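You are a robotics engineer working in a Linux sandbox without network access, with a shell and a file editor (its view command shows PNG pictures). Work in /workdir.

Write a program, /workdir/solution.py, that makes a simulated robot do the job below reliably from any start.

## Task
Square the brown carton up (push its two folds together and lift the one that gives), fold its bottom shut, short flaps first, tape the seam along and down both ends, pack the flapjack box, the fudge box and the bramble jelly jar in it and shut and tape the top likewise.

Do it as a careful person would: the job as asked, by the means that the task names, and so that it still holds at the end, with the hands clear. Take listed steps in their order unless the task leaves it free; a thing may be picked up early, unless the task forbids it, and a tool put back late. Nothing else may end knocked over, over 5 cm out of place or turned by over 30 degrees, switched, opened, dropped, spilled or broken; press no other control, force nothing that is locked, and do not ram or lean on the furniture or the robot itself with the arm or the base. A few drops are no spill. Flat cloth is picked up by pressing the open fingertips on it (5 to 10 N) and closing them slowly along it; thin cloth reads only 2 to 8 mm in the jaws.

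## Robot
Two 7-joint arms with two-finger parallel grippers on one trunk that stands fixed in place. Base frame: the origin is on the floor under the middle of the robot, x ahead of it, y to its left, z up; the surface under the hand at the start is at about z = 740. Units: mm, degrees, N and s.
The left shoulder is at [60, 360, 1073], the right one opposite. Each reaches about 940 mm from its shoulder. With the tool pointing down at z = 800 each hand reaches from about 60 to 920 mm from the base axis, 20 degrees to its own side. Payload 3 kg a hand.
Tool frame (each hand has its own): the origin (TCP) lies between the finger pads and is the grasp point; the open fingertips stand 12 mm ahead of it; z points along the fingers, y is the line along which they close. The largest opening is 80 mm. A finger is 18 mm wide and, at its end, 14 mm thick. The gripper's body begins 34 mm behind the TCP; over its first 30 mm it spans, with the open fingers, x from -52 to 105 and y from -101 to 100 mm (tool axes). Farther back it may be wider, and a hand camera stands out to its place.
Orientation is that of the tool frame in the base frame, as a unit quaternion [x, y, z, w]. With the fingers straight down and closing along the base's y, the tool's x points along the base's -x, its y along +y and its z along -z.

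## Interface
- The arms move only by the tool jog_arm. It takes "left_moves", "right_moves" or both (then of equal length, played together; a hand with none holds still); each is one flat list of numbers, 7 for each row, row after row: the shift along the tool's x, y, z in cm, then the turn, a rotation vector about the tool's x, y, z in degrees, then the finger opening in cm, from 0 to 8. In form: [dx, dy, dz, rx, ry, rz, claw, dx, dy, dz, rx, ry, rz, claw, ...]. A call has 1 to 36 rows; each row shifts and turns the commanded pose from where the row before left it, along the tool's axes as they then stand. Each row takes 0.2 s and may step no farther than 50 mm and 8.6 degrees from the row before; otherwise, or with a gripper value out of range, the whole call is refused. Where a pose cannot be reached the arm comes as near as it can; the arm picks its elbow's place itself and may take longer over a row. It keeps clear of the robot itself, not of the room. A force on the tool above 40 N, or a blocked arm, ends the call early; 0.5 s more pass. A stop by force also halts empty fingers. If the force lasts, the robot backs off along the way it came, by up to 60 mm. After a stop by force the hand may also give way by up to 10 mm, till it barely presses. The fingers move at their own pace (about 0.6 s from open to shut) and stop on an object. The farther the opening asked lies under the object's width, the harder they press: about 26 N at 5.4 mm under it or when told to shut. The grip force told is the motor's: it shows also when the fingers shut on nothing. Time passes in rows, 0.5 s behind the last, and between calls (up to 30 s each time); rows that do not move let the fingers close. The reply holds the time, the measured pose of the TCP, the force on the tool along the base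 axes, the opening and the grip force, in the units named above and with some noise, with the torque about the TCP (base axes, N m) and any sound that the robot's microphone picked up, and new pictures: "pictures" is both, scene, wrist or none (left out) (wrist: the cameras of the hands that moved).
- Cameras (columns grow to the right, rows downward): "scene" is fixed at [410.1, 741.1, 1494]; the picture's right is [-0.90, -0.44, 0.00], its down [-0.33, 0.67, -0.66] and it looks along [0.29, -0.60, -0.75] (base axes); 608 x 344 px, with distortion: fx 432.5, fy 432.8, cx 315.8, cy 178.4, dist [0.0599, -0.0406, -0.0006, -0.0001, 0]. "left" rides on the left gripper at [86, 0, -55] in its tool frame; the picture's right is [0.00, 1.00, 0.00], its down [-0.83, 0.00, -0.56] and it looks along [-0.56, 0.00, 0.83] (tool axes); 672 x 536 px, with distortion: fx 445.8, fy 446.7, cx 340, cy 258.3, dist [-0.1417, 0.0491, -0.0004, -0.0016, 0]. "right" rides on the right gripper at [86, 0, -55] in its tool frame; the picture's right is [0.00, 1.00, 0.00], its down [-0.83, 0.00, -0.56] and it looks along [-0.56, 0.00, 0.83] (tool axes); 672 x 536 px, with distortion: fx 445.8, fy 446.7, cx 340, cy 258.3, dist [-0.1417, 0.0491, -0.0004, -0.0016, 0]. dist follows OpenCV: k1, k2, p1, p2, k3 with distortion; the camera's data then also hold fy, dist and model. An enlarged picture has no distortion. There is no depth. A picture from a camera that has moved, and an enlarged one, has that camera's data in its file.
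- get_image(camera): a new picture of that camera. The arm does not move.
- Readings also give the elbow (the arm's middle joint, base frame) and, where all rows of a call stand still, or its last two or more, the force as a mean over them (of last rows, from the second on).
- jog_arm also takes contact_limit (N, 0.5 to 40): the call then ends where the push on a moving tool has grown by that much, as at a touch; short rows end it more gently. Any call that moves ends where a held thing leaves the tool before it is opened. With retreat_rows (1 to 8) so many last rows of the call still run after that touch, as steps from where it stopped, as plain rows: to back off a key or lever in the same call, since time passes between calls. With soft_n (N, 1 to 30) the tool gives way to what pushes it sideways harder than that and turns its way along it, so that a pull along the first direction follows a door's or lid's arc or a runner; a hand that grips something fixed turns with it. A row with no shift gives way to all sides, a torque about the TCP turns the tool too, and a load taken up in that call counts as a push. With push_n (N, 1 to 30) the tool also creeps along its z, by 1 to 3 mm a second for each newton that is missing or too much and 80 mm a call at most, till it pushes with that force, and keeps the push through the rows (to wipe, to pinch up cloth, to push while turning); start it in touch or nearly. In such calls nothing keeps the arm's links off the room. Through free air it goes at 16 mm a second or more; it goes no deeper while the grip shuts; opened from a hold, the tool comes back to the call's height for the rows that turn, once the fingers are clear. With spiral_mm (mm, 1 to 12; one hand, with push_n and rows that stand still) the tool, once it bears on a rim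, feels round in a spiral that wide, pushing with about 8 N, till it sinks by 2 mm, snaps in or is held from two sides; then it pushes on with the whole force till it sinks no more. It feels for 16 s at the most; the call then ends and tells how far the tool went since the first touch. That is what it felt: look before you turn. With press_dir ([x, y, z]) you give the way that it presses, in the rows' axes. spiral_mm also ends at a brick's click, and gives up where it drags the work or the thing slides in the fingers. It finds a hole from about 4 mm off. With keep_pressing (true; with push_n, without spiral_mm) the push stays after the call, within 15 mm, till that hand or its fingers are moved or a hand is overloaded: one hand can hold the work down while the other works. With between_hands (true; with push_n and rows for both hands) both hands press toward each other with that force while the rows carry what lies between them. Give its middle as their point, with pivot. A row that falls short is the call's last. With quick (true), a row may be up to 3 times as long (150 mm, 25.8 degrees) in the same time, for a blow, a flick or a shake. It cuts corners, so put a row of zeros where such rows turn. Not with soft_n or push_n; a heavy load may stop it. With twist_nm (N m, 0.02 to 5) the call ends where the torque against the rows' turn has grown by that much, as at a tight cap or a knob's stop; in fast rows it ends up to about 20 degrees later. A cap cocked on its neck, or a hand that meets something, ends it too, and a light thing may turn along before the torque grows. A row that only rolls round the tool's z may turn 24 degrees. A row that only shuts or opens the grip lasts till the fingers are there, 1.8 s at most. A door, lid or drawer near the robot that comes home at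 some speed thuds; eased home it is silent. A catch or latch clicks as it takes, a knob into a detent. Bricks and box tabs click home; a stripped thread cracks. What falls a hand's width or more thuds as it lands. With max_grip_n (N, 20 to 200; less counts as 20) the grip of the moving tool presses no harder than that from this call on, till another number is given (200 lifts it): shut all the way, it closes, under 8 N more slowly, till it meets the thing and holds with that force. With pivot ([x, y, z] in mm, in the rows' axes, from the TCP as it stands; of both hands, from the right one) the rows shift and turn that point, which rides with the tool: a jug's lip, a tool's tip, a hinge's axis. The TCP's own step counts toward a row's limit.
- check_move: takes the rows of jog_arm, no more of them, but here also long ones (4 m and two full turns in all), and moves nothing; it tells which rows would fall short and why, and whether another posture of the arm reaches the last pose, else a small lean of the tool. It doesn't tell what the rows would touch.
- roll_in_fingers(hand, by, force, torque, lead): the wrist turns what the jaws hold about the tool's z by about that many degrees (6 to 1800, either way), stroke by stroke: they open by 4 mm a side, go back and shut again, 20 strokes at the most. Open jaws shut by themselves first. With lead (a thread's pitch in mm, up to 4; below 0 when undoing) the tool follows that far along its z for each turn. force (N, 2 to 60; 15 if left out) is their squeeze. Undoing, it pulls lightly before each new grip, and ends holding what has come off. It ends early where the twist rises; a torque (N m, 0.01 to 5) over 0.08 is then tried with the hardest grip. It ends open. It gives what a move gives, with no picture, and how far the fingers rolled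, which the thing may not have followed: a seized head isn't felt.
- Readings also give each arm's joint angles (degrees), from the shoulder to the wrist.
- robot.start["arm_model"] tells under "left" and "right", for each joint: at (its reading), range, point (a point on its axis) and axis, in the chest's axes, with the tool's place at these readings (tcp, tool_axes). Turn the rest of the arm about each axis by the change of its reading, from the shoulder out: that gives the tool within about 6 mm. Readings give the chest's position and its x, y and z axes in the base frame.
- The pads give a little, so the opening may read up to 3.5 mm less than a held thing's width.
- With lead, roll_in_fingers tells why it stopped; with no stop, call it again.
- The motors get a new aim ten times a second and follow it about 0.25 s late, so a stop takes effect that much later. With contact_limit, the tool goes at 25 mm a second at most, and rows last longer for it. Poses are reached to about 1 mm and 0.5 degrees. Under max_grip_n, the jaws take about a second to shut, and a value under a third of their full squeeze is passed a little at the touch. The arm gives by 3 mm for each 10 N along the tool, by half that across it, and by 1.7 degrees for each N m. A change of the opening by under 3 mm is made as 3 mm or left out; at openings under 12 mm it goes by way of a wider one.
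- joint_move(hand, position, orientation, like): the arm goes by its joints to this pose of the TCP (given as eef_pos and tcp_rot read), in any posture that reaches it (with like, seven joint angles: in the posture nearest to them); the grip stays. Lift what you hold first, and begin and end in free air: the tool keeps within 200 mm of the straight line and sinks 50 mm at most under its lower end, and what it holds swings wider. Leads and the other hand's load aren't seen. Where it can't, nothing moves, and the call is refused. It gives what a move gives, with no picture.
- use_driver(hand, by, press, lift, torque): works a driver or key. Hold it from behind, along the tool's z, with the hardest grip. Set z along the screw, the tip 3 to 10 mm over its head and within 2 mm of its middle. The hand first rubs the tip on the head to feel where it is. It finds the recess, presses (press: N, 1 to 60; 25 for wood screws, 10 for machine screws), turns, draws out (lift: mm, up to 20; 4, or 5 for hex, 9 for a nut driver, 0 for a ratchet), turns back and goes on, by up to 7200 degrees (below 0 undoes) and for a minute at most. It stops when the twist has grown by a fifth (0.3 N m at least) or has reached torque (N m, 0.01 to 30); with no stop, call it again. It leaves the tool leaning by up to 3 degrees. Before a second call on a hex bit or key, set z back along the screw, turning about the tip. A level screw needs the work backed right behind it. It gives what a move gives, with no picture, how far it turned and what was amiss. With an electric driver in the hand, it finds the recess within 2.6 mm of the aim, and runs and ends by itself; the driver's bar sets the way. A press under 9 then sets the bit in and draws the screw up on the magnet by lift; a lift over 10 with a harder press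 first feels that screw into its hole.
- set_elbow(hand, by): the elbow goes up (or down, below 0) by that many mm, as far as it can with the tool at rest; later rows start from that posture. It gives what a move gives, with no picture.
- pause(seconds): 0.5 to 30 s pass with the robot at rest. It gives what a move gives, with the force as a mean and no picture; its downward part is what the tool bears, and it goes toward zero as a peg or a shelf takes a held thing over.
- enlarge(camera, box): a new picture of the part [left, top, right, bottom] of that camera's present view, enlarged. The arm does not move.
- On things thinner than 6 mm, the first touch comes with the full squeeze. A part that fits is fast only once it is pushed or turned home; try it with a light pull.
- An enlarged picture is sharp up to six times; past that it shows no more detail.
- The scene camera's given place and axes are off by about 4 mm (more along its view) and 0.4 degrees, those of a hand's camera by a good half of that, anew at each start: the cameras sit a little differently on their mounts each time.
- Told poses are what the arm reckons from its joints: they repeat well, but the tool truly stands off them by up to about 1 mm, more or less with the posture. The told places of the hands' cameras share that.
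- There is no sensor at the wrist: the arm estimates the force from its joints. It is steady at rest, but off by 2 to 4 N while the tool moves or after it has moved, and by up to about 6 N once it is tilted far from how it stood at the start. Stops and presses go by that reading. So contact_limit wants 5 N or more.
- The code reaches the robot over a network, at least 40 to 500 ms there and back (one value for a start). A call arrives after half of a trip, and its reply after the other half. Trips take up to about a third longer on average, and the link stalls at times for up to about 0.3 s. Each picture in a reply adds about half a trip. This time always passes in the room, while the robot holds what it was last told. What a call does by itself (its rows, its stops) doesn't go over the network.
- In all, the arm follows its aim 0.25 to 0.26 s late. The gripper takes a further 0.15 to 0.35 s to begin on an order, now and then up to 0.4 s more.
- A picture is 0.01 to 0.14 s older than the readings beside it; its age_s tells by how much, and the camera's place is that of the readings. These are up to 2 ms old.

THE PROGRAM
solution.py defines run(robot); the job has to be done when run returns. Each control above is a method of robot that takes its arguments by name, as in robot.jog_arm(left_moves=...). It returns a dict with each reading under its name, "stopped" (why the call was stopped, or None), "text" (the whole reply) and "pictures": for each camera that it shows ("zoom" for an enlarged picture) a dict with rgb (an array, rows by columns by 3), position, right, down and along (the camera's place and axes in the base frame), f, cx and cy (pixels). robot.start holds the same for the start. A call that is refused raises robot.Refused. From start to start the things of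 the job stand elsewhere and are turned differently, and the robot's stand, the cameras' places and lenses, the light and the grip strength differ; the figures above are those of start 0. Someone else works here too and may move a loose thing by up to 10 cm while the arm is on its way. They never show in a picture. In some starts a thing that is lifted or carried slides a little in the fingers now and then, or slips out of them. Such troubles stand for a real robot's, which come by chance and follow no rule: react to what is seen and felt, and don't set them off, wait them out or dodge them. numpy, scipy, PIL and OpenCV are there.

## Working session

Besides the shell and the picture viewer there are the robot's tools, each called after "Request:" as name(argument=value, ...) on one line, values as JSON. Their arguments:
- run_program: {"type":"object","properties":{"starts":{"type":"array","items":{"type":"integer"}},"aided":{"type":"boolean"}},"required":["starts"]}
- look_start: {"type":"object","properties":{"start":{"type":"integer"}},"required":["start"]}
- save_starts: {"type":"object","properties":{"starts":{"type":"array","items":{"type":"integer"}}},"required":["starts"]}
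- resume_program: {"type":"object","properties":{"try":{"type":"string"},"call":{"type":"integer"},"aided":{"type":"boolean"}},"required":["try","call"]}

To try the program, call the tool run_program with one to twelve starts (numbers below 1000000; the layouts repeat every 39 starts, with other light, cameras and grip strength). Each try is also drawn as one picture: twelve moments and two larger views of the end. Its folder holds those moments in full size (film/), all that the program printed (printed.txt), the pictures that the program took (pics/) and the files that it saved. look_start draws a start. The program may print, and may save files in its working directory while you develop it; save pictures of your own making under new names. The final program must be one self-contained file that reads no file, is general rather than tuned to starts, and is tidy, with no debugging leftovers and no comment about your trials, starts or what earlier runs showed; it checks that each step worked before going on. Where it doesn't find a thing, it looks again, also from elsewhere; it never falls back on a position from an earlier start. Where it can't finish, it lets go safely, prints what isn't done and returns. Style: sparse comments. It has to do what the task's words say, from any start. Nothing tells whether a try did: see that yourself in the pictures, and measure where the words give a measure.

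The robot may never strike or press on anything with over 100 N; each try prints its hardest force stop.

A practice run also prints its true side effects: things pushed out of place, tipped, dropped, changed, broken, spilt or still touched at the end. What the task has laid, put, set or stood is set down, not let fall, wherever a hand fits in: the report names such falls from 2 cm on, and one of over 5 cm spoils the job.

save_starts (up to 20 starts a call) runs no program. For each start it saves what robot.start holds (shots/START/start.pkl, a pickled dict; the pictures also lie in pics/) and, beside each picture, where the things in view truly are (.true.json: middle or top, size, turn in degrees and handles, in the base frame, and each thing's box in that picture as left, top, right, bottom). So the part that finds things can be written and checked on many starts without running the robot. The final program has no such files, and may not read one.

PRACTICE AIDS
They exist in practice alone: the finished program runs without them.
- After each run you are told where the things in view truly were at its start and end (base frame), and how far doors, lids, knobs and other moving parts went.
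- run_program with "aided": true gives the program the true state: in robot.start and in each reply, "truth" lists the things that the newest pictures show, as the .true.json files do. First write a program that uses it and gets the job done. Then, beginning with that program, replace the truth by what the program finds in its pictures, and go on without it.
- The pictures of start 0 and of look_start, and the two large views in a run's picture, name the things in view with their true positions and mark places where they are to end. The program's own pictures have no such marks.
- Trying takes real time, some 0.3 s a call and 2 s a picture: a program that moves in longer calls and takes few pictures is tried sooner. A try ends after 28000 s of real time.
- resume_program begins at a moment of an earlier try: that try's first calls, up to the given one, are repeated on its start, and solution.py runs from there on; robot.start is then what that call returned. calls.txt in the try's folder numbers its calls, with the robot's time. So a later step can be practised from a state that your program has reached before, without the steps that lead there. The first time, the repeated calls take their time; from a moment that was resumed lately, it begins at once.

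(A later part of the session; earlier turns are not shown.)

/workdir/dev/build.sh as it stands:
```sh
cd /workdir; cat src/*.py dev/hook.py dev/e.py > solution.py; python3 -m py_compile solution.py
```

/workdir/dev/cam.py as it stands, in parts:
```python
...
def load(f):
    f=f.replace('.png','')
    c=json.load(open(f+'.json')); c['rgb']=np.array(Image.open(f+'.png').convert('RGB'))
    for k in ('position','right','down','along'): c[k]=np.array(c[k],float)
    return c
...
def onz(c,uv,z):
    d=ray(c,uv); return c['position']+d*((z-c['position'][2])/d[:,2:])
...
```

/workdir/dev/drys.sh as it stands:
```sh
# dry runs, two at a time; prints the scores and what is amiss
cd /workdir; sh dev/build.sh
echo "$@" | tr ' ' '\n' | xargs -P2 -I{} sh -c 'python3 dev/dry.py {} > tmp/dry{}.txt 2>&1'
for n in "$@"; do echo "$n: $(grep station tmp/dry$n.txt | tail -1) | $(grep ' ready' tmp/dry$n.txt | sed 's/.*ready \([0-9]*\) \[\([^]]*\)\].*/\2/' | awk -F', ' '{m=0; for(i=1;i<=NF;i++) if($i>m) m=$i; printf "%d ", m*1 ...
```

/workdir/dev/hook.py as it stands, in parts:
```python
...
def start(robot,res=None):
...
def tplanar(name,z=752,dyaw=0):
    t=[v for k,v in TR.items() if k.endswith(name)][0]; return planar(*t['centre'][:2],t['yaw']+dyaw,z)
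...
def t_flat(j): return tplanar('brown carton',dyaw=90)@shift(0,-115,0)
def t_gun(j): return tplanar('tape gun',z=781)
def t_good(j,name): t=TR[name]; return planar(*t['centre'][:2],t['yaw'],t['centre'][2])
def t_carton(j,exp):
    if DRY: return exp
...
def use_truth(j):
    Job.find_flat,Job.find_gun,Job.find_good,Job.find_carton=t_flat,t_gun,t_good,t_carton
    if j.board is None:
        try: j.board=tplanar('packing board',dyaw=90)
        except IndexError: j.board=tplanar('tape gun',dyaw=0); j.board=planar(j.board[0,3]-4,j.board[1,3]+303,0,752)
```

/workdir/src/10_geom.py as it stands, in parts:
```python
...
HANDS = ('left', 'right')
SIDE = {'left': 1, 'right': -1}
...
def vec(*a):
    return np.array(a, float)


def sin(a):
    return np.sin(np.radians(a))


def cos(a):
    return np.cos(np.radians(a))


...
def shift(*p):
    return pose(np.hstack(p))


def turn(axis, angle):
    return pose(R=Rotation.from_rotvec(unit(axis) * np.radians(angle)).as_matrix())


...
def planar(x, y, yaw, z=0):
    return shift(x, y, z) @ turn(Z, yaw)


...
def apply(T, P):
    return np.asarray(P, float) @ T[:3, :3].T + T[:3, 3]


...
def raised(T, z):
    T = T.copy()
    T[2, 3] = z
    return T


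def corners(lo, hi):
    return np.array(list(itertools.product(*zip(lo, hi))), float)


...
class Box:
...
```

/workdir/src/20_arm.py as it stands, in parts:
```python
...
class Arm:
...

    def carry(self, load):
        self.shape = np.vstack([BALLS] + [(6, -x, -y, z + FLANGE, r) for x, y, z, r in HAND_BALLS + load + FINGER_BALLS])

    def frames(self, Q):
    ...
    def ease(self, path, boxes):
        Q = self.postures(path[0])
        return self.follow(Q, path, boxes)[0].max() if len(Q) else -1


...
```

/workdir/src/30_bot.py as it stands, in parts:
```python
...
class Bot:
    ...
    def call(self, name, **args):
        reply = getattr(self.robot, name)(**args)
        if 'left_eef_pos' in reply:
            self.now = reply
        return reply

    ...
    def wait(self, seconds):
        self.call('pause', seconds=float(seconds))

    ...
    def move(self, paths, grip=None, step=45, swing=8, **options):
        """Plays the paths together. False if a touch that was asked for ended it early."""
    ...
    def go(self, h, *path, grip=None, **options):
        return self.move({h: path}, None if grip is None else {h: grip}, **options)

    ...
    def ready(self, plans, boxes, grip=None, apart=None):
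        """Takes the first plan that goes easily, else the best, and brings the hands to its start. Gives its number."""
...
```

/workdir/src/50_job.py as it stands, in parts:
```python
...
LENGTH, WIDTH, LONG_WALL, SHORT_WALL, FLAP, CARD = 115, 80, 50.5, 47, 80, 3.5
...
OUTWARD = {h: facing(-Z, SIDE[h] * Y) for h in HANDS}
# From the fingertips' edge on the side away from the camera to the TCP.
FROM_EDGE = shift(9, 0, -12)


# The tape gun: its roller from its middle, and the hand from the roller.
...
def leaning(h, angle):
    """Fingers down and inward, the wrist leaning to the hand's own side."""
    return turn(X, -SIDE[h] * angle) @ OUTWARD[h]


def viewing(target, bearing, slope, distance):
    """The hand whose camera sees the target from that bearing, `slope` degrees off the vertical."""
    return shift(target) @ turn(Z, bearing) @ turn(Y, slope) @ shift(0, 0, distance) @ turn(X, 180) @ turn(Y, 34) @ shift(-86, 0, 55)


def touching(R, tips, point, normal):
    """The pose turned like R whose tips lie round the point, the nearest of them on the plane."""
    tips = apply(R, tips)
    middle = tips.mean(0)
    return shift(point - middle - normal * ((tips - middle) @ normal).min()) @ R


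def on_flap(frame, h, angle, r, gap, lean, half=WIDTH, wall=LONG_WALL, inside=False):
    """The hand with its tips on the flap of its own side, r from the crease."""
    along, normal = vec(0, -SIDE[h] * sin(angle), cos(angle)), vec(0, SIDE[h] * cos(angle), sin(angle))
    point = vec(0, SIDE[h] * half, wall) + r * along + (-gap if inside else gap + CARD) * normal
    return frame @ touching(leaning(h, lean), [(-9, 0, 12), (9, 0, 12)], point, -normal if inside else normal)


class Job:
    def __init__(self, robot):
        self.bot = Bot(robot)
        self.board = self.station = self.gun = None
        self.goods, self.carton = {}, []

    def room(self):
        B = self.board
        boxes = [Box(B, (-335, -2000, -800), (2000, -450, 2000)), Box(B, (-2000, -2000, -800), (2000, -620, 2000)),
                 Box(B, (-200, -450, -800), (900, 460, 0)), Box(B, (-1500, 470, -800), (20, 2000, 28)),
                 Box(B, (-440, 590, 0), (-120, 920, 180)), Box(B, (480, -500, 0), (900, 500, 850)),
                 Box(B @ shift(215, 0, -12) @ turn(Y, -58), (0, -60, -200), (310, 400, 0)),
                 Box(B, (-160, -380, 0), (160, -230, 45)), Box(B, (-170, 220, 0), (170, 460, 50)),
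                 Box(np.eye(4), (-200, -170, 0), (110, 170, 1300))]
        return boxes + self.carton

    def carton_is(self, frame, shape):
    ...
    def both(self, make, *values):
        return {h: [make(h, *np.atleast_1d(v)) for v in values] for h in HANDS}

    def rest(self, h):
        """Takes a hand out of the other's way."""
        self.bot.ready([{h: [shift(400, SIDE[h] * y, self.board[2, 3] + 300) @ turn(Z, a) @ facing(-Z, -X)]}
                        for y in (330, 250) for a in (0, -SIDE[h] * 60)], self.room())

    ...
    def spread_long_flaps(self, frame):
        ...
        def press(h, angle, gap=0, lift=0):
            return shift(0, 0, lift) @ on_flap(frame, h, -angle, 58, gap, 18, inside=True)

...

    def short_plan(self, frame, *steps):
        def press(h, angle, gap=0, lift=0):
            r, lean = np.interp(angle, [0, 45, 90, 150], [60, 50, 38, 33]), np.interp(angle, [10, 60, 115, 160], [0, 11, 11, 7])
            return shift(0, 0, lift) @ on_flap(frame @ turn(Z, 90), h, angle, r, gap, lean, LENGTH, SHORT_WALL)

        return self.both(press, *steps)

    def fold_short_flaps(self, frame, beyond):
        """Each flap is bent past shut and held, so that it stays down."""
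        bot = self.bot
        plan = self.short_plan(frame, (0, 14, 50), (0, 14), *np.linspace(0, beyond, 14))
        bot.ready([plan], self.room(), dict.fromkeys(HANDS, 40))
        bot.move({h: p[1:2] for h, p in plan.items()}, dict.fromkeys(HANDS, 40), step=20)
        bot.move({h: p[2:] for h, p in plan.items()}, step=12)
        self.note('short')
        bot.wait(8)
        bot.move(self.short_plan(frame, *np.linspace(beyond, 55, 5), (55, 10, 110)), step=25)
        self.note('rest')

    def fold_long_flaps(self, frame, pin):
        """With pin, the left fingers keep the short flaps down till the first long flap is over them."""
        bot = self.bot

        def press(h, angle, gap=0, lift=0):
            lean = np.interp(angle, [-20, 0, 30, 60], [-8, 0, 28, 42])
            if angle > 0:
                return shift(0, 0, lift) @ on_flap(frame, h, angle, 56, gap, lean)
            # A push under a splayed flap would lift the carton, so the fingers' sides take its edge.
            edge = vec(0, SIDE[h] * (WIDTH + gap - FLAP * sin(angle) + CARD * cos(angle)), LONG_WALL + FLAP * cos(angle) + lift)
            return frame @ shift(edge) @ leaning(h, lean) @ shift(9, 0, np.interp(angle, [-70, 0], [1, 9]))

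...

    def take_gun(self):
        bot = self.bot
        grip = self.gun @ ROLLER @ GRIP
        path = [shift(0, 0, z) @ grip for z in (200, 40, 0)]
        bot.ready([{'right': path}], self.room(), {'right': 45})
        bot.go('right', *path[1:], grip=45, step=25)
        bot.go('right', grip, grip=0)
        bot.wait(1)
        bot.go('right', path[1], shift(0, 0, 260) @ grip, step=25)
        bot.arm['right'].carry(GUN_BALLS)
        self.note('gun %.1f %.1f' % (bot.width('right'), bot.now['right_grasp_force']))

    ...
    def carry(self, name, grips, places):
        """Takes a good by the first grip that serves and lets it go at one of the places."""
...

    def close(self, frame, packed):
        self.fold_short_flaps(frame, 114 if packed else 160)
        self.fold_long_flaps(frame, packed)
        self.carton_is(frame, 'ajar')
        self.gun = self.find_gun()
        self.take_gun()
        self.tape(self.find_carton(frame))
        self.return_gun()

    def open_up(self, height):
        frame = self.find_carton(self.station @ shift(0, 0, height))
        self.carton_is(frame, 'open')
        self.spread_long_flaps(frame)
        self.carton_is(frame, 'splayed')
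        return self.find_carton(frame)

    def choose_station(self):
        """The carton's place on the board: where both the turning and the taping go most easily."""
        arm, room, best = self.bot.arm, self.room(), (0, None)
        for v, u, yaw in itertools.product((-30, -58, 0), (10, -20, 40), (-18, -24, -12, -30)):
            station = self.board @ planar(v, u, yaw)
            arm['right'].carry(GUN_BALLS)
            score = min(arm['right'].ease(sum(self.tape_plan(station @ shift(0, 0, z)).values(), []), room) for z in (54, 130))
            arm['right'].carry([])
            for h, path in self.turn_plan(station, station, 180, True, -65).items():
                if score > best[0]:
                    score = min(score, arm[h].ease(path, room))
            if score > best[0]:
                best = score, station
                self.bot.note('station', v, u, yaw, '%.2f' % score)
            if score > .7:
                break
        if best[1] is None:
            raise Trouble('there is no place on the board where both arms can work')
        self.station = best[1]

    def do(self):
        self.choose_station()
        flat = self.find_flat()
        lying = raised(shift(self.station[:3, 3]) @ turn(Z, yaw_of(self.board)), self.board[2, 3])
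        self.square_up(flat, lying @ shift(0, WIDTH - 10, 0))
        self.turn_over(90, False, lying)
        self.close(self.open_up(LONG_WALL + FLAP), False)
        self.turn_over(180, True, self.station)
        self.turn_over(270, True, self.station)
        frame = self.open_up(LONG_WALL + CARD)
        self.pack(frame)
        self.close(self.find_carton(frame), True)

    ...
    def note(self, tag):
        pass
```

View /workdir/runs/039_start30/film.png

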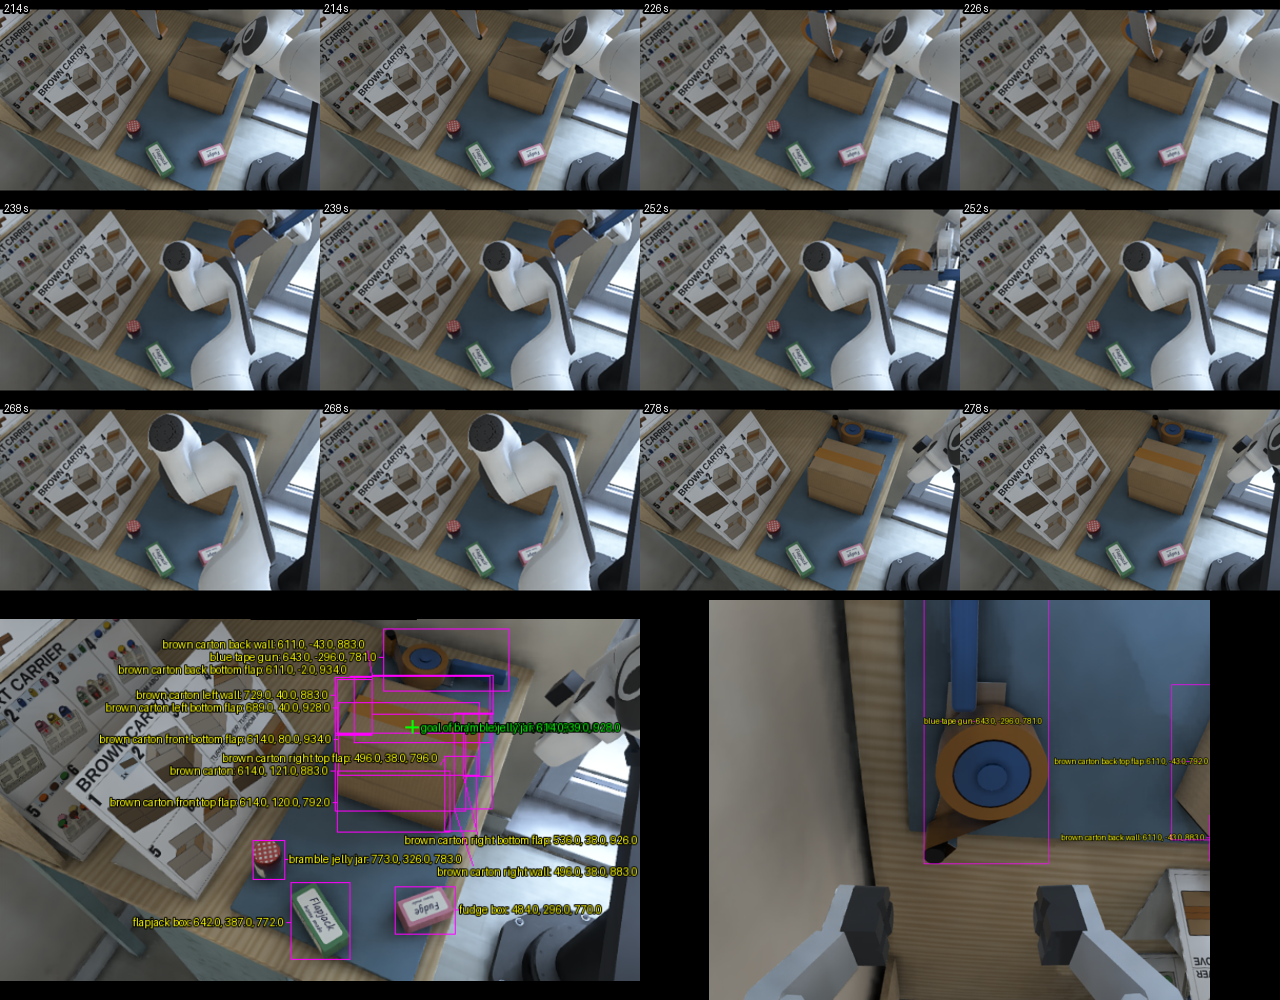

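```bash
cd /workdir && cp dev/e.py dev/e_full.py && cat > dev/e.py <<'EOF'
def experiment(robot):
    j=start(robot); use_truth(j); b=j.bot
    j.rest('right')
    for t,bear,sl,d in (((0,-50,1000),10,65,650),):
        plans=[{'left':[viewing(vec(*t),bear+db,sl+ds,d)@shift(86,0,-55)@turn(vec(-.56,0,.83),r)@shift(-86,0,55)]} for db in (0,20) for ds in (0,-15) for r in (0,90,-90,180)]
        b.ready(plans,j.room())
        b.call('get_image',camera='left')
EOF
sh dev/build.sh; python3 dev/dry.py 30
```

```text
    ready 2 [0.0, 0.0, 1.0] [('r', None)]
    ready 0 [1.0] [('l', None)]
end call 3 real 1 s
```

Request:
run_program(starts=[30], aided=true)

```text
start 30: the program ran to its end; ended at 8 s after 3 calls; force stops 0; side effects: none; picture: runs/040_start30/film.png
truly, at the start (base frame, mm): brown carton middle [632.0, 126.0, 754.0], turned -90.0 degrees; flapjack box middle [642.0, 387.0, 772.0], turned 146.0 degrees; brown carton inside top [587.0, 126.0, 835.0], turned -90.0 degrees; fudge box middle [484.0, 296.0, 770.0], turned 45.0 degrees; bramble jelly jar middle [773.0, 326.0, 783.0], turned 125.0 degrees; brown carton back wall middle [632.0, -34.0, 763.0], turned to 178.0 degrees (shut 90.0, open 0.0); brown carton back bottom flap middle [541.0, -34.0, 763.0], turned to 0.0 degrees (shut 90.0, open 0.0); brown carton back top flap middle [723.0, -34.0, 763.0], turned to 0.0 degrees (shut 90.0, open 0.0); packing board middle [632.0, 26.0, 746.0], turned -90.0 degrees; brown carton front bottom flap middle [541.0, 126.0, 754.0], turned to 0.0 degrees (shut 90.0, open 0.0); brown carton left wall middle [632.0, 161.0, 760.0], turned to 2.0 degrees (shut 90.0, open 0.0); brown carton front top flap middle [723.0, 126.0,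 754.0], turned to 0.0 degrees (shut 90.0, open 0.0); brown carton left bottom flap middle [545.0, 161.0, 760.0], turned to 0.0 degrees (shut 90.0, open 0.0); brown carton left top flap middle [719.0, 161.0, 760.0], turned to 0.0 degrees (shut 90.0, open 0.0); blue tape gun middle [636.0, -277.0, 781.0], turned 5.0 degrees; apple middle [398.0, 754.0, 827.0], turned -160.0 degrees
truly, at the end (base frame, mm): brown carton middle [632.0, 126.0, 754.0], turned -90.0 degrees; flapjack box middle [642.0, 387.0, 772.0], turned 146.0 degrees; brown carton inside top [587.0, 126.0, 835.0], turned -90.0 degrees; fudge box middle [484.0, 296.0, 770.0], turned 45.0 degrees; bramble jelly jar middle [773.0, 326.0, 783.0], turned 125.0 degrees; brown carton right bottom flap middle [545.0, -69.0, 757.0], turned to -0.0 degrees (shut 90.0, open 0.0); blue tape gun middle [636.0, -277.0, 781.0], turned 5.0 degrees; brown carton back bottom flap middle [541.0, -34.0, 763.0], turned to 0.0 degrees (shut 90.0, open 0.0); brown carton right wall middle [632.0, -69.0, 757.0], turned to 2.0 degrees (shut 90.0, open 0.0); brown carton back wall middle [632.0, -34.0, 763.0], turned to 178.0 degrees (shut 90.0, open 0.0)
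truly, parts that move: brown carton back wall turns from 90 (shut) to 0 (open) degrees: 178 at the start, 178 to 178 on the way, 178 at the end; brown carton back bottom flap turns from 90 (shut) to 0 (open) degrees: 0 at the start, 0 to 0 on the way, 0 at the end; brown carton back top flap turns from 90 (shut) to 0 (open) degrees: 0 at the start, 0 to 0 on the way, 0 at the end; brown carton front bottom flap turns from 90 (shut) to 0 (open) degrees: 0 at the start, 0 to 0 on the way, 0 at the end; brown carton left wall turns from 90 (shut) to 0 (open) degrees: 2 at the start, 2 to 2 on the way, 2 at the end; brown carton front top flap turns from 90 (shut) to 0 (open) degrees: 0 at the start, 0 to 0 on the way, 0 at the end; brown carton left bottom flap turns from 90 (shut) to 0 (open) degrees: 0 at the start, 0 to 0 on the way, 0 at the end; brown carton left top flap turns from 90 (shut) to 0 (open) degrees: 0 at the start, 0 to 0 on the way, 0 at the end
```

```bash
cd /workdir && ls runs/040_start30/pics; cp $(ls runs/040_start30/pics/*left.png | tail -1) tmp/m.png
```

```text
000_left.json
000_left.png
000_right.json
000_right.png
000_scene.json
000_scene.png
004_left.json
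004_left.png
```

View /workdir/tmp/m.png

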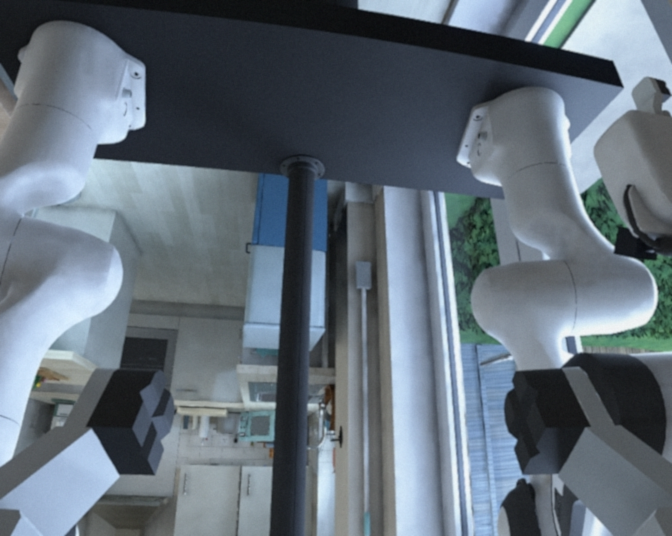

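```bash
cd /workdir && cat dev/cam.py | head -40; python3 - <<'EOF'
exec(open('/workdir/dev/cam.py').read())
c=load('runs/040_start30/pics/004_left')
for p in ((302,166),(612,60),(620,87),(505,198),(100,158),(340,8)): print(p,onz(c,*p,740) if onz.__code__.co_argcount==4 else onz(c,p,740))
EOF
```

```text
import json,numpy as np,cv2
from PIL import Image
np.set_printoptions(precision=1, suppress=True, linewidth=200)
def load(f):
    f=f.replace('.png','')
    c=json.load(open(f+'.json')); c['rgb']=np.array(Image.open(f+'.png').convert('RGB'))
    for k in ('position','right','down','along'): c[k]=np.array(c[k],float)
    return c
def KD(c):
    K=np.array([[c['f'],0,c['cx']],[0,c.get('fy',c['f']),c['cy']],[0,0,1.]])
    return K,np.array(c.get('dist',[0,0,0,0,0]),float)
def ray(c,uv):
    K,D=KD(c)
    n=cv2.undistortPointsIter(np.array(uv,float).reshape(-1,1,2),K,D,None,None,(3,30,1e-6)).reshape(-1,2) if hasattr(cv2,'undistortPointsIter') else cv2.undistortPoints(np.array(uv,float).reshape(-1,1,2),K,D).reshape(-1,2)
    return n[:,:1]*c['right']+n[:,1:]*c['down']+c['along']
def onz(c,uv,z):
    d=ray(c,uv); return c['position']+d*((z-c['position'][2])/d[:,2:])
def proj(c,P):
    K,D=KD(c); d=np.asarray(P,float)-c['position']; z=d@c['along']
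    x=d@c['right']/z; y=d@c['down']/z; r2=x*x+y*y
    k=1+D[0]*r2+D[1]*r2**2+D[4]*r2**3
    xd=x*k+2*D[2]*x*y+D[3]*(r2+2*x*x); yd=y*k+D[2]*(r2+2*y*y)+2*D[3]*x*y
    return np.stack([K[0,0]*xd+K[0,2],K[1,1]*yd+K[1,2]],-1)
def tri(obs):
    A=np.zeros((3,3));b=np.zeros(3)
    for c,uv in obs:
        d=ray(c,uv)[0]; d/=np.linalg.norm(d); M=np.eye(3)-np.outer(d,d); A+=M; b+=M@c['position']
    return np.linalg.solve(A,b)
def rect(c,o,ex,ey,xr,yr,s=3,grid=10):
    """picture on the plane o+a*ex+b*ey; a to the right, b upward"""
    a=np.arange(xr[0],xr[1],1/s); b=np.arange(yr[1],yr[0],-1/s)
    P=np.array(o,float)+a[None,:,None]*np.array(ex,float)+b[:,None,None]*np.array(ey,float)
    uv=proj(c,P).astype(np.float32)
    im=cv2.remap(c['rgb'],uv[...,0],uv[...,1],cv2.INTER_CUBIC)
    if grid:
        ov=im.copy()
        for g in range(int(np.ceil(xr[0]/grid))*grid,int(xr[1]),grid):
            u=int((g-xr[0])*s); cv2.line(ov,(u,0),(u,im.shape[0]),(255,255,0) if g%(5*grid)==0 else (255,255,255),1)
        for g in range(int(np.ceil(yr[0]/grid))*grid,int(yr[1]),grid):
            v=int((yr[1]-g)*s); cv2.line(ov,(0,v),(im.shape[1],v),(255,255,0) if g%(5*grid)==0 else (255,255,255),1)
(302, 166) [[-148.3    4.   740. ]]
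(612, 60) [[ 214.5 -427.7  740. ]]
(620, 87) [[ 170.5 -479.1  740. ]]
(505, 198) [[-179.5 -456.1  740. ]]
(100, 158) [[-183.7  407.1  740. ]]
(340, 8) [[210.3 -10.1 740. ]]
```

```bash
cd /workdir && cp dev/e_full.py dev/e.py && python3 - <<'EOF'
s=open('src/50_job.py').read()
s=s.replace("Box(np.eye(4), (-200, -170, 0), (110, 170, 1300))]","Box(np.eye(4), (-185, -485, 0), (215, 485, 745)), Box(np.eye(4), (-180, -30, 0), (-118, 30, 2000))]")
s=s.replace("np.interp(angle, [10, 60, 115, 160], [0, 11, 11, 7])","np.interp(angle, [5, 60, 115, 160], [0, 15, 15, 12])")
s=s.replace("bot.move(self.short_plan(frame, *np.linspace(beyond, 55, 5), (55, 10, 110)), step=25)","bot.move(self.short_plan(frame, *np.linspace(beyond, 30, 7), (0, 14, 50)), step=25)")
open('src/50_job.py','w').write(s)
EOF
time sh dev/drys.sh 30 1 4 11 13 19 16 8
```

```text
30:     station -58 40 -12 0.40 | 10 10 10 3 9 10 10 10 10 10 6 10 10 10 8 10 10 10 10 10 10 6 0 0 
  ?? call 28 arm gap 14 bad 0 (17,13)
Trouble: the arms have no posture for their next move
  File "<string>", line 661, in close
  File "<string>", line 534, in fold_long_flaps
1:     station -30 40 -12 0.40 | 10 10 10 1 8 10 10 9 10 10 6 10 10 7 8 10 7 10 10 7 10 8 0 0 
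Trouble: the arms have no posture for their next move
  File "<string>", line 661, in close
  File "<string>", line 534, in fold_long_flaps
4:     station -30 10 -12 0.40 | 10 6 10 2 4 
  ?? call 28 arm gap 11 bad 0 (17,13)
IndexError: list index out of range
11:     station -30 40 -12 0.40 | 10 10 10 3 7 10 10 9 10 10 6 10 10 9 8 10 9 10 10 9 10 7 0 0 
  ?? call 28 arm gap 11 bad 0 (17,13)
Trouble: the arms have no posture for their next move
  File "<string>", line 661, in close
  File "<string>", line 534, in fold_long_flaps
13:     station -58 10 -18 0.40 | 10 7 10 0 0 
Trouble: the arms have no posture for their next move
  File "<string>", line 660, in close
  File "<string>", line 509, in fold_short_flaps
19:     station -58 40 -12 0.40 | 10 10 10 0 0 
Trouble: the arms have no posture for their next move
  File "<string>", line 660, in close
  File "<string>", line 509, in fold_short_flaps
16:   File "<string>", line 692, in choose_station | 
Trouble: there is no place on the board where both arms can work
  File "<string>", line 795, in experiment
  File "<string>", line 696, in do
8:   File "<string>", line 692, in choose_station | 
Trouble: there is no place on the board where both arms can work
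  File "<string>", line 795, in experiment
  File "<string>", line 696, in do
real	1m12.245s
user	2m22.057s
sys	0m0.806s
```

```bash
cd /workdir && python3 - <<'EOF'
s=open('src/50_job.py').read()
a=s.index("def touching("); b=s.index("class Job")
s=s[:a]+'''def touching(R, tips, point, normal):
    """The pose turned like R whose tips touch the plane at the point."""
    tips = apply(R, tips)
    height = tips @ normal - (tips @ normal).min()
    contact = np.average(tips, 0, np.exp(-height / 3))
    return shift(point - contact + normal * (contact @ normal - (tips @ normal).min())) @ R


def on_flap(frame, h, angle, r, gap, R, tips=OPEN_TIPS, half=WIDTH, wall=LONG_WALL, inside=False):
    """The hand with its tips on the flap of its own side, r from the crease."""
    along, normal = vec(0, -SIDE[h] * sin(angle), cos(angle)), vec(0, SIDE[h] * cos(angle), sin(angle))
    point = vec(0, SIDE[h] * half, wall) + r * along + (-gap if inside else gap + CARD) * normal
    return frame @ touching(R, tips, point, -normal if inside else normal)


'''+s[b:]
s=s.replace("FROM_EDGE = shift(9, 0, -12)\n","FROM_EDGE = shift(9, 0, -12)\nOPEN_TIPS, SHUT_TIPS = [(-9, 0, 12), (9, 0, 12)], corners((-9, -14, 12), (9, 14, 12))\n")
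s=s.replace("on_flap(frame, h, -angle, 58, gap, 18, inside=True)","on_flap(frame, h, -angle, 58, gap, leaning(h, 18), inside=True)")
s=s.replace("on_flap(frame, h, angle, 56, gap, lean)","on_flap(frame, h, angle, 56, gap, leaning(h, lean))")
a=s.index("    def short_plan("); b=s.index("    def fold_long_flaps")
s=s[:a]+'''    def short_plan(self, frame, *steps):
        def press(h, angle, gap=0, lift=0):
            R = turn(Z, -76) @ leaning(h, 22) @ turn(Z, 180)
            r = np.interp(angle, [0, 45, 90], [64, 50, 38])
            return shift(0, 0, lift) @ on_flap(frame @ turn(Z, 90), h, angle, r, gap, R, SHUT_TIPS, LENGTH, SHORT_WALL)

        return self.both(press, *steps)

    def fold_short_flaps(self, frame):
        """Each flap is bent past shut and held, so that it stays low."""
        bot = self.bot
        plan = self.short_plan(frame, (0, 18, 60), (0, 18), *np.linspace(0, 114, 11))
        bot.ready([plan], self.room(), dict.fromkeys(HANDS, 0))
        bot.move({h: p[1:2] for h, p in plan.items()}, step=20)
        bot.move({h: p[2:] for h, p in plan.items()}, step=12)
        self.note('short')
        bot.wait(8)
        bot.move(self.short_plan(frame, 100, 80, 60, 30, (0, 18, 60)), step=25)
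        self.note('rest')

'''+s[b:]
a=s.index("    def fold_long_flaps"); b=s.index("    def take_gun")
s=s[:a]+'''    def long_plan(self, frame, *steps):
        def press(h, angle, gap=0, lift=0):
            lean = np.interp(angle, [-20, 0, 30, 60], [-8, 0, 28, 42])
            if angle > 0:
                return shift(0, 0, lift) @ on_flap(frame, h, angle, 56, gap, leaning(h, lean))
            # A push under a splayed flap would lift the carton, so the fingers' sides take its edge.
            edge = vec(0, SIDE[h] * (WIDTH + gap - FLAP * sin(angle) + CARD * cos(angle)), LONG_WALL + FLAP * cos(angle) + lift)
            return frame @ shift(edge) @ leaning(h, lean) @ shift(9, 0, np.interp(angle, [-70, 0], [1, 9]))

        return self.both(press, *steps)

    def fold_long_flaps(self, frame):
        """The left fingers keep the short flaps down till the first long flap is over them."""
        bot = self.bot
        plan = self.long_plan(frame, (-75, 12, 110), (-75, 12), *range(-75, 76, 15), 92)
        pins = [frame @ shift(0, 60, SHORT_WALL + CARD + 12 + z) @ OUTWARD['left'] for z in (110, 50, -2)]
        bot.ready([{'left': pins, 'right': plan['right']}], self.room(), {'left': 80, 'right': 60})
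        bot.go('left', *pins[1:], grip=80, step=15)
        self.note('pinned')
        for h in HANDS[::-1]:
            if h == 'left':
                bot.go(h, pins[1], pins[0])
                bot.ready([{h: plan[h]}], self.room(), {h: 60})
            bot.go(h, *plan[h][1:3], grip=60, step=30)
            bot.go(h, *plan[h][3:], step=12)
            self.note('long')
        bot.wait(3)
        bot.move(self.long_plan(frame, 75, 60, 45, (30, 8), (30, 70, 70)), step=25)
        self.note('rest')

'''+s[b:]
s=s.replace('''    def close(self, frame, packed):
        self.fold_short_flaps(frame, 114 if packed else 160)
        self.fold_long_flaps(frame, packed)''','''    def close(self, frame):
        self.fold_short_flaps(frame)
        self.fold_long_flaps(frame)''')
s=s.replace("self.close(self.open_up(LONG_WALL + FLAP), False)","self.close(self.open_up(LONG_WALL + FLAP))").replace("self.close(self.find_carton(frame), True)","self.close(self.find_carton(frame))")
s=s.replace("""                 Box(B, (-160, -380, 0), (160, -230, 45)), Box(B, (-170, 220, 0), (170, 460, 50)),
""","""                 Box(B, (-170, 220, 0), (170, 460, 50)),
""")
s=s.replace("        return boxes + self.carton\n","        return boxes + self.carton + ([] if self.bot.arm['right'].loaded else [Box(B, (-160, -380, 0), (160, -230, 45))])\n")
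s=s.replace('''        arm, room, best = self.bot.arm, self.room(), (0, None)''','''        arm, best = self.bot.arm, (0, None)''')
s=s.replace(".values(), []), room) for z",".values(), []), self.room()) for z").replace("arm[h].ease(path, room)","arm[h].ease(path, self.room())")
open('src/50_job.py','w').write(s)
s=open('src/20_arm.py').read()
s=s.replace("    def carry(self, load):\n","    def carry(self, load):\n        self.loaded = bool(load)\n")
open('src/20_arm.py','w').write(s)
s=open('dev/hook.py').read()
s=s.replace("def t_gun(j): return tplanar('tape gun',z=781)","def t_gun(j):\n    try: return tplanar('tape gun',z=781)\n    except IndexError: return raised(j.board@planar(4,-303,3),781)")
open('dev/hook.py','w').write(s)
EOF
time sh dev/drys.sh 30 1 4 11 13 19 16 8
```

```text
30:     station -30 10 -18 0.98 | 10 7 10 1 10 10 10 8 10 10 9 6 10 10 10 8 10 10 10 10 10 10 1 10 10 10 10 9 10 
  ?? call 28 arm gap 7 bad 0 (24,27)
  ?? call 30 arm gap 11 bad 0 (24,27)
  ?? call 129 arm gap 7 bad 0 (24,27)
  ?? call 131 arm gap 11 bad 0 (27,24)
1:     station -30 10 -18 1.00 | 10 7 10 1 10 10 10 10 10 10 9 5 10 10 7 8 10 7 10 10 7 10 1 10 10 10 10 10 10 
  ?? call 28 arm gap 7 bad 0 (27,24)
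  ?? call 30 arm gap 11 bad 0 (27,24)
  ?? call 129 arm gap 7 bad 0 (27,24)
  ?? call 131 arm gap 11 bad 0 (27,24)
4:     station -30 10 -18 0.96 | 10 7 10 1 10 10 10 10 10 10 9 6 10 10 10 8 10 10 10 10 10 10 1 10 10 10 10 9 10 
  ?? call 28 arm gap 7 bad 0 (27,24)
  ?? call 30 arm gap 11 bad 0 (27,24)
  ?? call 129 arm gap 7 bad 0 (27,24)
  ?? call 131 arm gap 11 bad 0 (27,24)
11:     station -30 10 -18 0.99 | 10 7 10 1 10 10 10 10 9 10 9 6 10 10 9 8 10 9 10 10 9 10 1 10 10 10 10 10 10 
  ?? call 28 arm gap 7 bad 0 (24,27)
  ?? call 30 arm gap 11 bad 0 (24,27)
  ?? call 129 arm gap 7 bad 0 (24,27)
  ?? call 131 arm gap 11 bad 0 (27,24)
13:     station -58 10 -18 0.50 | 10 7 10 1 10 10 10 10 8 10 8 6 10 10 10 8 6 10 10 10 10 10 1 10 10 10 10 5 10 
  ?? call 28 arm gap 7 bad 0 (27,24)
  ?? call 30 arm gap 11 bad 0 (27,24)
  ?? call 129 arm gap 7 bad 0 (24,27)
  ?? call 131 arm gap 11 bad 0 (27,24)
19:     station -30 10 -18 0.85 | 10 7 10 1 10 10 10 10 9 10 7 5 10 10 10 8 10 10 10 10 10 10 1 10 10 10 10 9 10 
  ?? call 28 arm gap 7 bad 0 (24,27)
  ?? call 30 arm gap 11 bad 0 (27,24)
  ?? call 129 arm gap 7 bad 0 (27,24)
  ?? call 131 arm gap 11 bad 0 (27,24)
16:   File "<string>", line 694, in choose_station | 
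Trouble: there is no place on the board where both arms can work
  File "<string>", line 799, in experiment
  File "<string>", line 698, in do
8:   File "<string>", line 694, in choose_station | 
Trouble: there is no place on the board where both arms can work
  File "<string>", line 799, in experiment
  File "<string>", line 698, in do
real	0m52.861s
user	1m40.477s
sys	0m0.633s
```

Request:
run_program(starts=[30,1,13], aided=true)

```text
start 30: the program ran to its end; ended at 193 s after 55 calls; force stops 1, the hardest at 50 N; side effects: treat box back bottom is still touched; treat box front bottom is still touched; treat gun is still touched; picture: runs/041_start30/film.png
truly, at the start (base frame, mm): brown carton middle [632.0, 126.0, 754.0], turned -90.0 degrees; flapjack box middle [642.0, 387.0, 772.0], turned 146.0 degrees; brown carton inside top [587.0, 126.0, 835.0], turned -90.0 degrees; fudge box middle [484.0, 296.0, 770.0], turned 45.0 degrees; bramble jelly jar middle [773.0, 326.0, 783.0], turned 125.0 degrees; brown carton back wall middle [632.0, -34.0, 763.0], turned to 178.0 degrees (shut 90.0, open 0.0); brown carton back bottom flap middle [541.0, -34.0, 763.0], turned to 0.0 degrees (shut 90.0, open 0.0); brown carton back top flap middle [723.0, -34.0, 763.0], turned to 0.0 degrees (shut 90.0, open 0.0); packing board middle [632.0, 26.0, 746.0], turned -90.0 degrees; brown carton front bottom flap middle [541.0, 126.0, 754.0], turned to 0.0 degrees (shut 90.0, open 0.0); brown carton left wall middle [632.0, 161.0, 760.0], turned to 2.0 degrees (shut 90.0, open 0.0); brown carton front top flap middle [723.0, 126.0, 754.0], turned to 0.0 degrees (shut 90.0, open 0.0); brown carton left bottom flap middle [545.0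, 161.0, 760.0], turned to 0.0 degrees (shut 90.0, open 0.0); brown carton left top flap middle [719.0, 161.0, 760.0], turned to 0.0 degrees (shut 90.0, open 0.0); blue tape gun middle [636.0, -277.0, 781.0], turned 5.0 degrees; apple middle [398.0, 754.0, 827.0], turned -160.0 degrees
truly, at the end (base frame, mm): brown carton middle [682.0, 53.0, 883.0], turned 107.0 degrees; flapjack box middle [642.0, 387.0, 772.0], turned 146.0 degrees; fudge box middle [484.0, 296.0, 770.0], turned 45.0 degrees; bramble jelly jar middle [773.0, 326.0, 783.0], turned 125.0 degrees; blue tape gun middle [701.0, -64.0, 1076.0], turned -158.0 degrees; brown carton front bottom flap middle [686.0, 54.0, 975.0], turned to -5.1 degrees (shut 90.0, open 0.0); brown carton right bottom flap middle [581.0, 102.0, 932.0], turned to 88.1 degrees (shut 90.0, open 0.0); brown carton back bottom flap middle [559.0, 16.0, 955.0], turned to 58.9 degrees (shut 90.0, open 0.0); brown carton left bottom flap middle [627.0, -43.0, 932.0], turned to 87.5 degrees (shut 90.0, open 0.0); brown carton right wall middle [569.0, 141.0, 883.0], turned to 89.4 degrees (shut 90.0, open 0.0); brown carton back wall middle [525.0, 6.0, 883.0], turned to 90.6 degrees (shut 90.0, open 0.0); brown carton left wall middle [638.0, -82.0, 883.0], turned to 89.4 degrees (shut 90.0, open 0.0); brown carton front top flap middle [681.0, 52.0, 792.0], turned to 1.8 degrees (shut 90.0, open 0.0); brown carton right top flap middle [569.0, 141.0, 796.0], turned to 0.3 degrees (shut 90.0, open 0.0); brown carton back top flap middle [526.0, 6.0, 792.0], turned to 1.4 degrees (shut 90.0, open 0.0); brown carton left top flap middle [638.0, -82.0, 796.0], turned to 0.1 degrees (shut 90.0, open 0.0)
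truly, parts that move: brown carton back wall turns from 90 (shut) to 0 (open) degrees: 178 at the start, 46.6 to 178 on the way, 90.6 at the end; brown carton back bottom flap turns from 90 (shut) to 0 (open) degrees: 0 at the start, -106.3 to 89.2 on the way, 58.9 at the end; brown carton back top flap turns from 90 (shut) to 0 (open) degrees: 0 at the start, -0.8 to 2.8 on the way, 1.4 at the end; brown carton front bottom flap turns from 90 (shut) to 0 (open) degrees: 0 at the start, -106.5 to 61.5 on the way, -5.1 at the end; brown carton left wall turns from 90 (shut) to 0 (open) degrees: 2 at the start, 2 to 133.4 on the way, 89.4 at the end; brown carton front top flap turns from 90 (shut) to 0 (open) degrees: 0 at the start, -1.1 to 15 on the way, 1.8 at the end; brown carton left bottom flap turns from 90 (shut) to 0 (open) degrees: 0 at the start, 0 to 105.8 on the way, 87.5 at the end; brown carton left top flap turns from 90 (shut) to 0 (open) degrees: 0 at the start, 0 to 0.1 on the way, 0.1 at the end

start 1: the program ran to its end; ended at 225 s after 69 calls; force stops 0; side effects: none; picture: runs/041_start1/film.png
truly, at the start (base frame, mm): brown carton middle [620.0, 108.0, 754.0], turned -90.0 degrees; flapjack box middle [620.0, 368.0, 772.0], turned 131.0 degrees; brown carton inside top [576.0, 107.0, 835.0], turned -90.0 degrees; fudge box middle [513.0, 354.0, 770.0], turned -106.0 degrees; bramble jelly jar middle [755.0, 349.0, 783.0], turned -71.0 degrees; brown carton back bottom flap middle [530.0, -53.0, 763.0], turned to 0.0 degrees (shut 90.0, open 0.0); brown carton back wall middle [622.0, -52.0, 763.0], turned to 178.0 degrees (shut 90.0, open 0.0); brown carton front bottom flap middle [529.0, 107.0, 754.0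], turned to 0.0 degrees (shut 90.0, open 0.0); packing board middle [621.0, 8.0, 746.0], turned -90.0 degrees; brown carton left bottom flap middle [533.0, 142.0, 760.0], turned to 0.0 degrees (shut 90.0, open 0.0); brown carton back top flap middle [713.0, -51.0, 763.0], turned to 0.0 degrees (shut 90.0, open 0.0); brown carton left wall middle [620.0, 143.0, 760.0], turned to 2.0 degrees (shut 90.0, open 0.0); blue tape gun middle [627.0, -295.0, 781.0], turned 5.0 degrees; brown carton front top flap middle [712.0, 108.0, 754.0], turned to 0.0 degrees (shut 90.0, open 0.0); brown carton left top flap middle [708.0, 144.0, 760.0], turned to 0.0 degrees (shut 90.0, open 0.0); fruit bowl middle [350.0, 789.0, 817.0], turned 180.0 degrees
truly, at the end (base frame, mm): brown carton middle [561.0, 183.0, 883.0], turned 156.0 degrees; flapjack box middle [620.0, 368.0, 772.0], turned 131.0 degrees; fudge box middle [513.0, 354.0, 770.0], turned -106.0 degrees; bramble jelly jar middle [755.0, 349.0, 783.0], turned -71.0 degrees; brown carton left bottom flap middle [596.0, 80.0, 931.0], turned to 88.4 degrees (shut 90.0, open 0.0); brown carton back bottom flap middle [502.0, 62.0, 963.0], turned to 44.7 degrees (shut 90.0, open 0.0); brown carton front bottom flap middle [549.0, 156.0, 962.0], turned to 46.7 degrees (shut 90.0, open 0.0); brown carton left wall middle [633.0, 62.0, 883.0], turned to 88.2 degrees (shut 90.0, open 0.0); brown carton right bottom flap middle [456.0, 139.0, 931.0], turned to 88.4 degrees (shut 90.0, open 0.0); brown carton back wall middle [490.0, 36.0, 883.0], turned to 91.8 degrees (shut 90.0, open 0.0); blue tape gun middle [631.0, -294.0, 781.0], turned 5.0 degrees; brown carton right wall middle [419.0, 157.0, 883.0], turned to 88.2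 degrees (shut 90.0, open 0.0); brown carton left top flap middle [633.0, 62.0, 796.0], turned to 0.0 degrees (shut 90.0, open 0.0); brown carton back top flap middle [491.0, 37.0, 792.0], turned to 1.3 degrees (shut 90.0, open 0.0); brown carton front top flap middle [561.0, 183.0, 792.0], turned to 1.0 degrees (shut 90.0, open 0.0); packing board middle [621.0, 8.0, 746.0], turned -90.0 degrees
truly, parts that move: brown carton back bottom flap turns from 90 (shut) to 0 (open) degrees: 0 at the start, -106 to 89.1 on the way, 44.7 at the end; brown carton back wall turns from 90 (shut) to 0 (open) degrees: 178 at the start, 47.1 to 178 on the way, 91.8 at the end; brown carton front bottom flap turns from 90 (shut) to 0 (open) degrees: 0 at the start, -106.2 to 90.3 on the way, 46.7 at the end; brown carton left bottom flap turns from 90 (shut) to 0 (open) degrees: 0 at the start, 0 to 105.3 on the way, 88.4 at the end; brown carton back top flap turns from 90 (shut) to 0 (open) degrees: 0 at the start, -0.5 to 3.7 on the way, 1.3 at the end; brown carton left wall turns from 90 (shut) to 0 (open) degrees: 2 at the start, 2 to 132.9 on the way, 88.2 at the end; brown carton front top flap turns from 90 (shut) to 0 (open) degrees: 0 at the start, -1.8 to 5 on the way, 1 at the end; brown carton left top flap turns from 90 (shut) to 0 (open) degrees: 0 at the start, 0 to 0 on the way, 0 at the end

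start 13: the program ran to its end; ended at 292 s after 86 calls; force stops 1, the hardest at 61 N; side effects: treat box right is still touched; picture: runs/041_start13/film.png
truly, at the start (base frame, mm): brown carton middle [679.0, 151.0, 754.0], turned -90.0 degrees; flapjack box middle [609.0, 433.0, 772.0], turned 30.0 degrees; brown carton inside top [634.0, 151.0, 835.0], turned -90.0 degrees; fudge box middle [561.0, 316.0, 770.0], turned -77.0 degrees; bramble jelly jar middle [809.0, 404.0, 783.0], turned 106.0 degrees; brown carton back bottom flap middle [588.0, -10.0, 763.0], turned to 0.0 degrees (shut 90.0, open 0.0); brown carton right bottom flap middle [593.0, -45.0, 757.0], turned to -0.0 degrees (shut 90.0, open 0.0); brown carton back wall middle [680.0, -9.0, 763.0], turned to 178.0 degrees (shut 90.0, open 0.0); packing board middle [679.0, 51.0, 746.0], turned -90.0 degrees; brown carton front bottom flap middle [587.0, 150.0, 754.0], turned to 0.0 degrees (shut 90.0, open 0.0); brown carton left bottom flap middle [591.0, 185.0, 760.0], turned to 0.0 degrees (shut 90.0, open 0.0); brown carton back top flap middle [771.0, -8.0, 763.0], turned to 0.0 degrees (shut 90.0, open 0.0); brown carton left wall middle [678.0, 186.0, 760.0], turned to 2.0 degrees (shut 90.0, open 0.0); brown carton front top flap middle [770.0, 151.0, 754.0], turned to 0.0 degrees (shut 90.0, open 0.0); brown carton left top flap middle [766.0, 187.0, 760.0], turned to 0.0 degrees (shut 90.0, open 0.0); blue tape gun middle [685.0, -252.0, 781.0], turned 5.0 degrees
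truly, at the end (base frame, mm): brown carton middle [740.0, 111.0, 870.0], turned 46.0 degrees; flapjack box middle [609.0, 433.0, 772.0], turned 30.0 degrees; fudge box middle [560.0, 316.0, 770.0], turned -77.0 degrees; bramble jelly jar middle [809.0, 404.0, 783.0], turned 106.0 degrees; brown carton right wall middle [709.0, 36.0, 987.0], turned to 90.1 degrees (shut 90.0, open 0.0); brown carton right bottom flap middle [755.0, 17.0, 947.0], turned to 85.6 degrees (shut 90.0, open 0.0); brown carton right top flap middle [628.0, 69.0, 987.0], turned to 0.2 degrees (shut 90.0, open 0.0); brown carton back wall middle [678.0, -40.0, 870.0], turned to 89.9 degrees (shut 90.0, open 0.0); brown carton back bottom flap middle [764.0, -49.0, 870.0], turned to 36.7 degrees (shut 90.0, open 0.0); brown carton front bottom flap middle [807.0, 127.0, 870.0], turned to -81.6 degrees (shut 90.0, open 0.0); brown carton front top flap middle [655.0, 146.0, 871.0], turned to 0.6 degrees (shut 90.0, open 0.0); brown carton back top flap middle [594.0, -5.0, 871.0], turned to 0.9 degrees (shut 90.0, open 0.0); brown carton left bottom flap middle [754.0, 17.0, 794.0], turned to 86.1 degrees (shut 90.0, open 0.0); brown carton left wall middle [709.0, 35.0, 754.0], turned to 90.1 degrees (shut 90.0, open 0.0); packing board middle [679.0, 51.0, 746.0], turned -90.0 degrees; brown carton left top flap middle [628.0, 68.0, 755.0], turned to 1.2 degrees (shut 90.0, open 0.0)
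truly, parts that move: brown carton back bottom flap turns from 90 (shut) to 0 (open) degrees: 0 at the start, -105.9 to 90.3 on the way, 36.7 at the end; brown carton right bottom flap turns from 90 (shut) to 0 (open) degrees: -0 at the start, -0 to 107.6 on the way, 85.6 at the end; brown carton back wall turns from 90 (shut) to 0 (open) degrees: 178 at the start, 47 to 178 on the way, 89.9 at the end; brown carton front bottom flap turns from 90 (shut) to 0 (open) degrees: 0 at the start, -170 to 0 on the way, -81.6 at the end; brown carton left bottom flap turns from 90 (shut) to 0 (open) degrees: 0 at the start, 0 to 105.5 on the way, 86.1 at the end; brown carton back top flap turns from 90 (shut) to 0 (open) degrees: 0 at the start, -0.5 to 3.7 on the way, 0.9 at the end; brown carton left wall turns from 90 (shut) to 0 (open) degrees: 2 at the start, 2 to 133 on the way, 90.1 at the end; brown carton front top flap turns from 90 (shut) to 0 (open) degrees: 0 at the start, -2.8 to 4.2 on the way, 0.6 at the end
```

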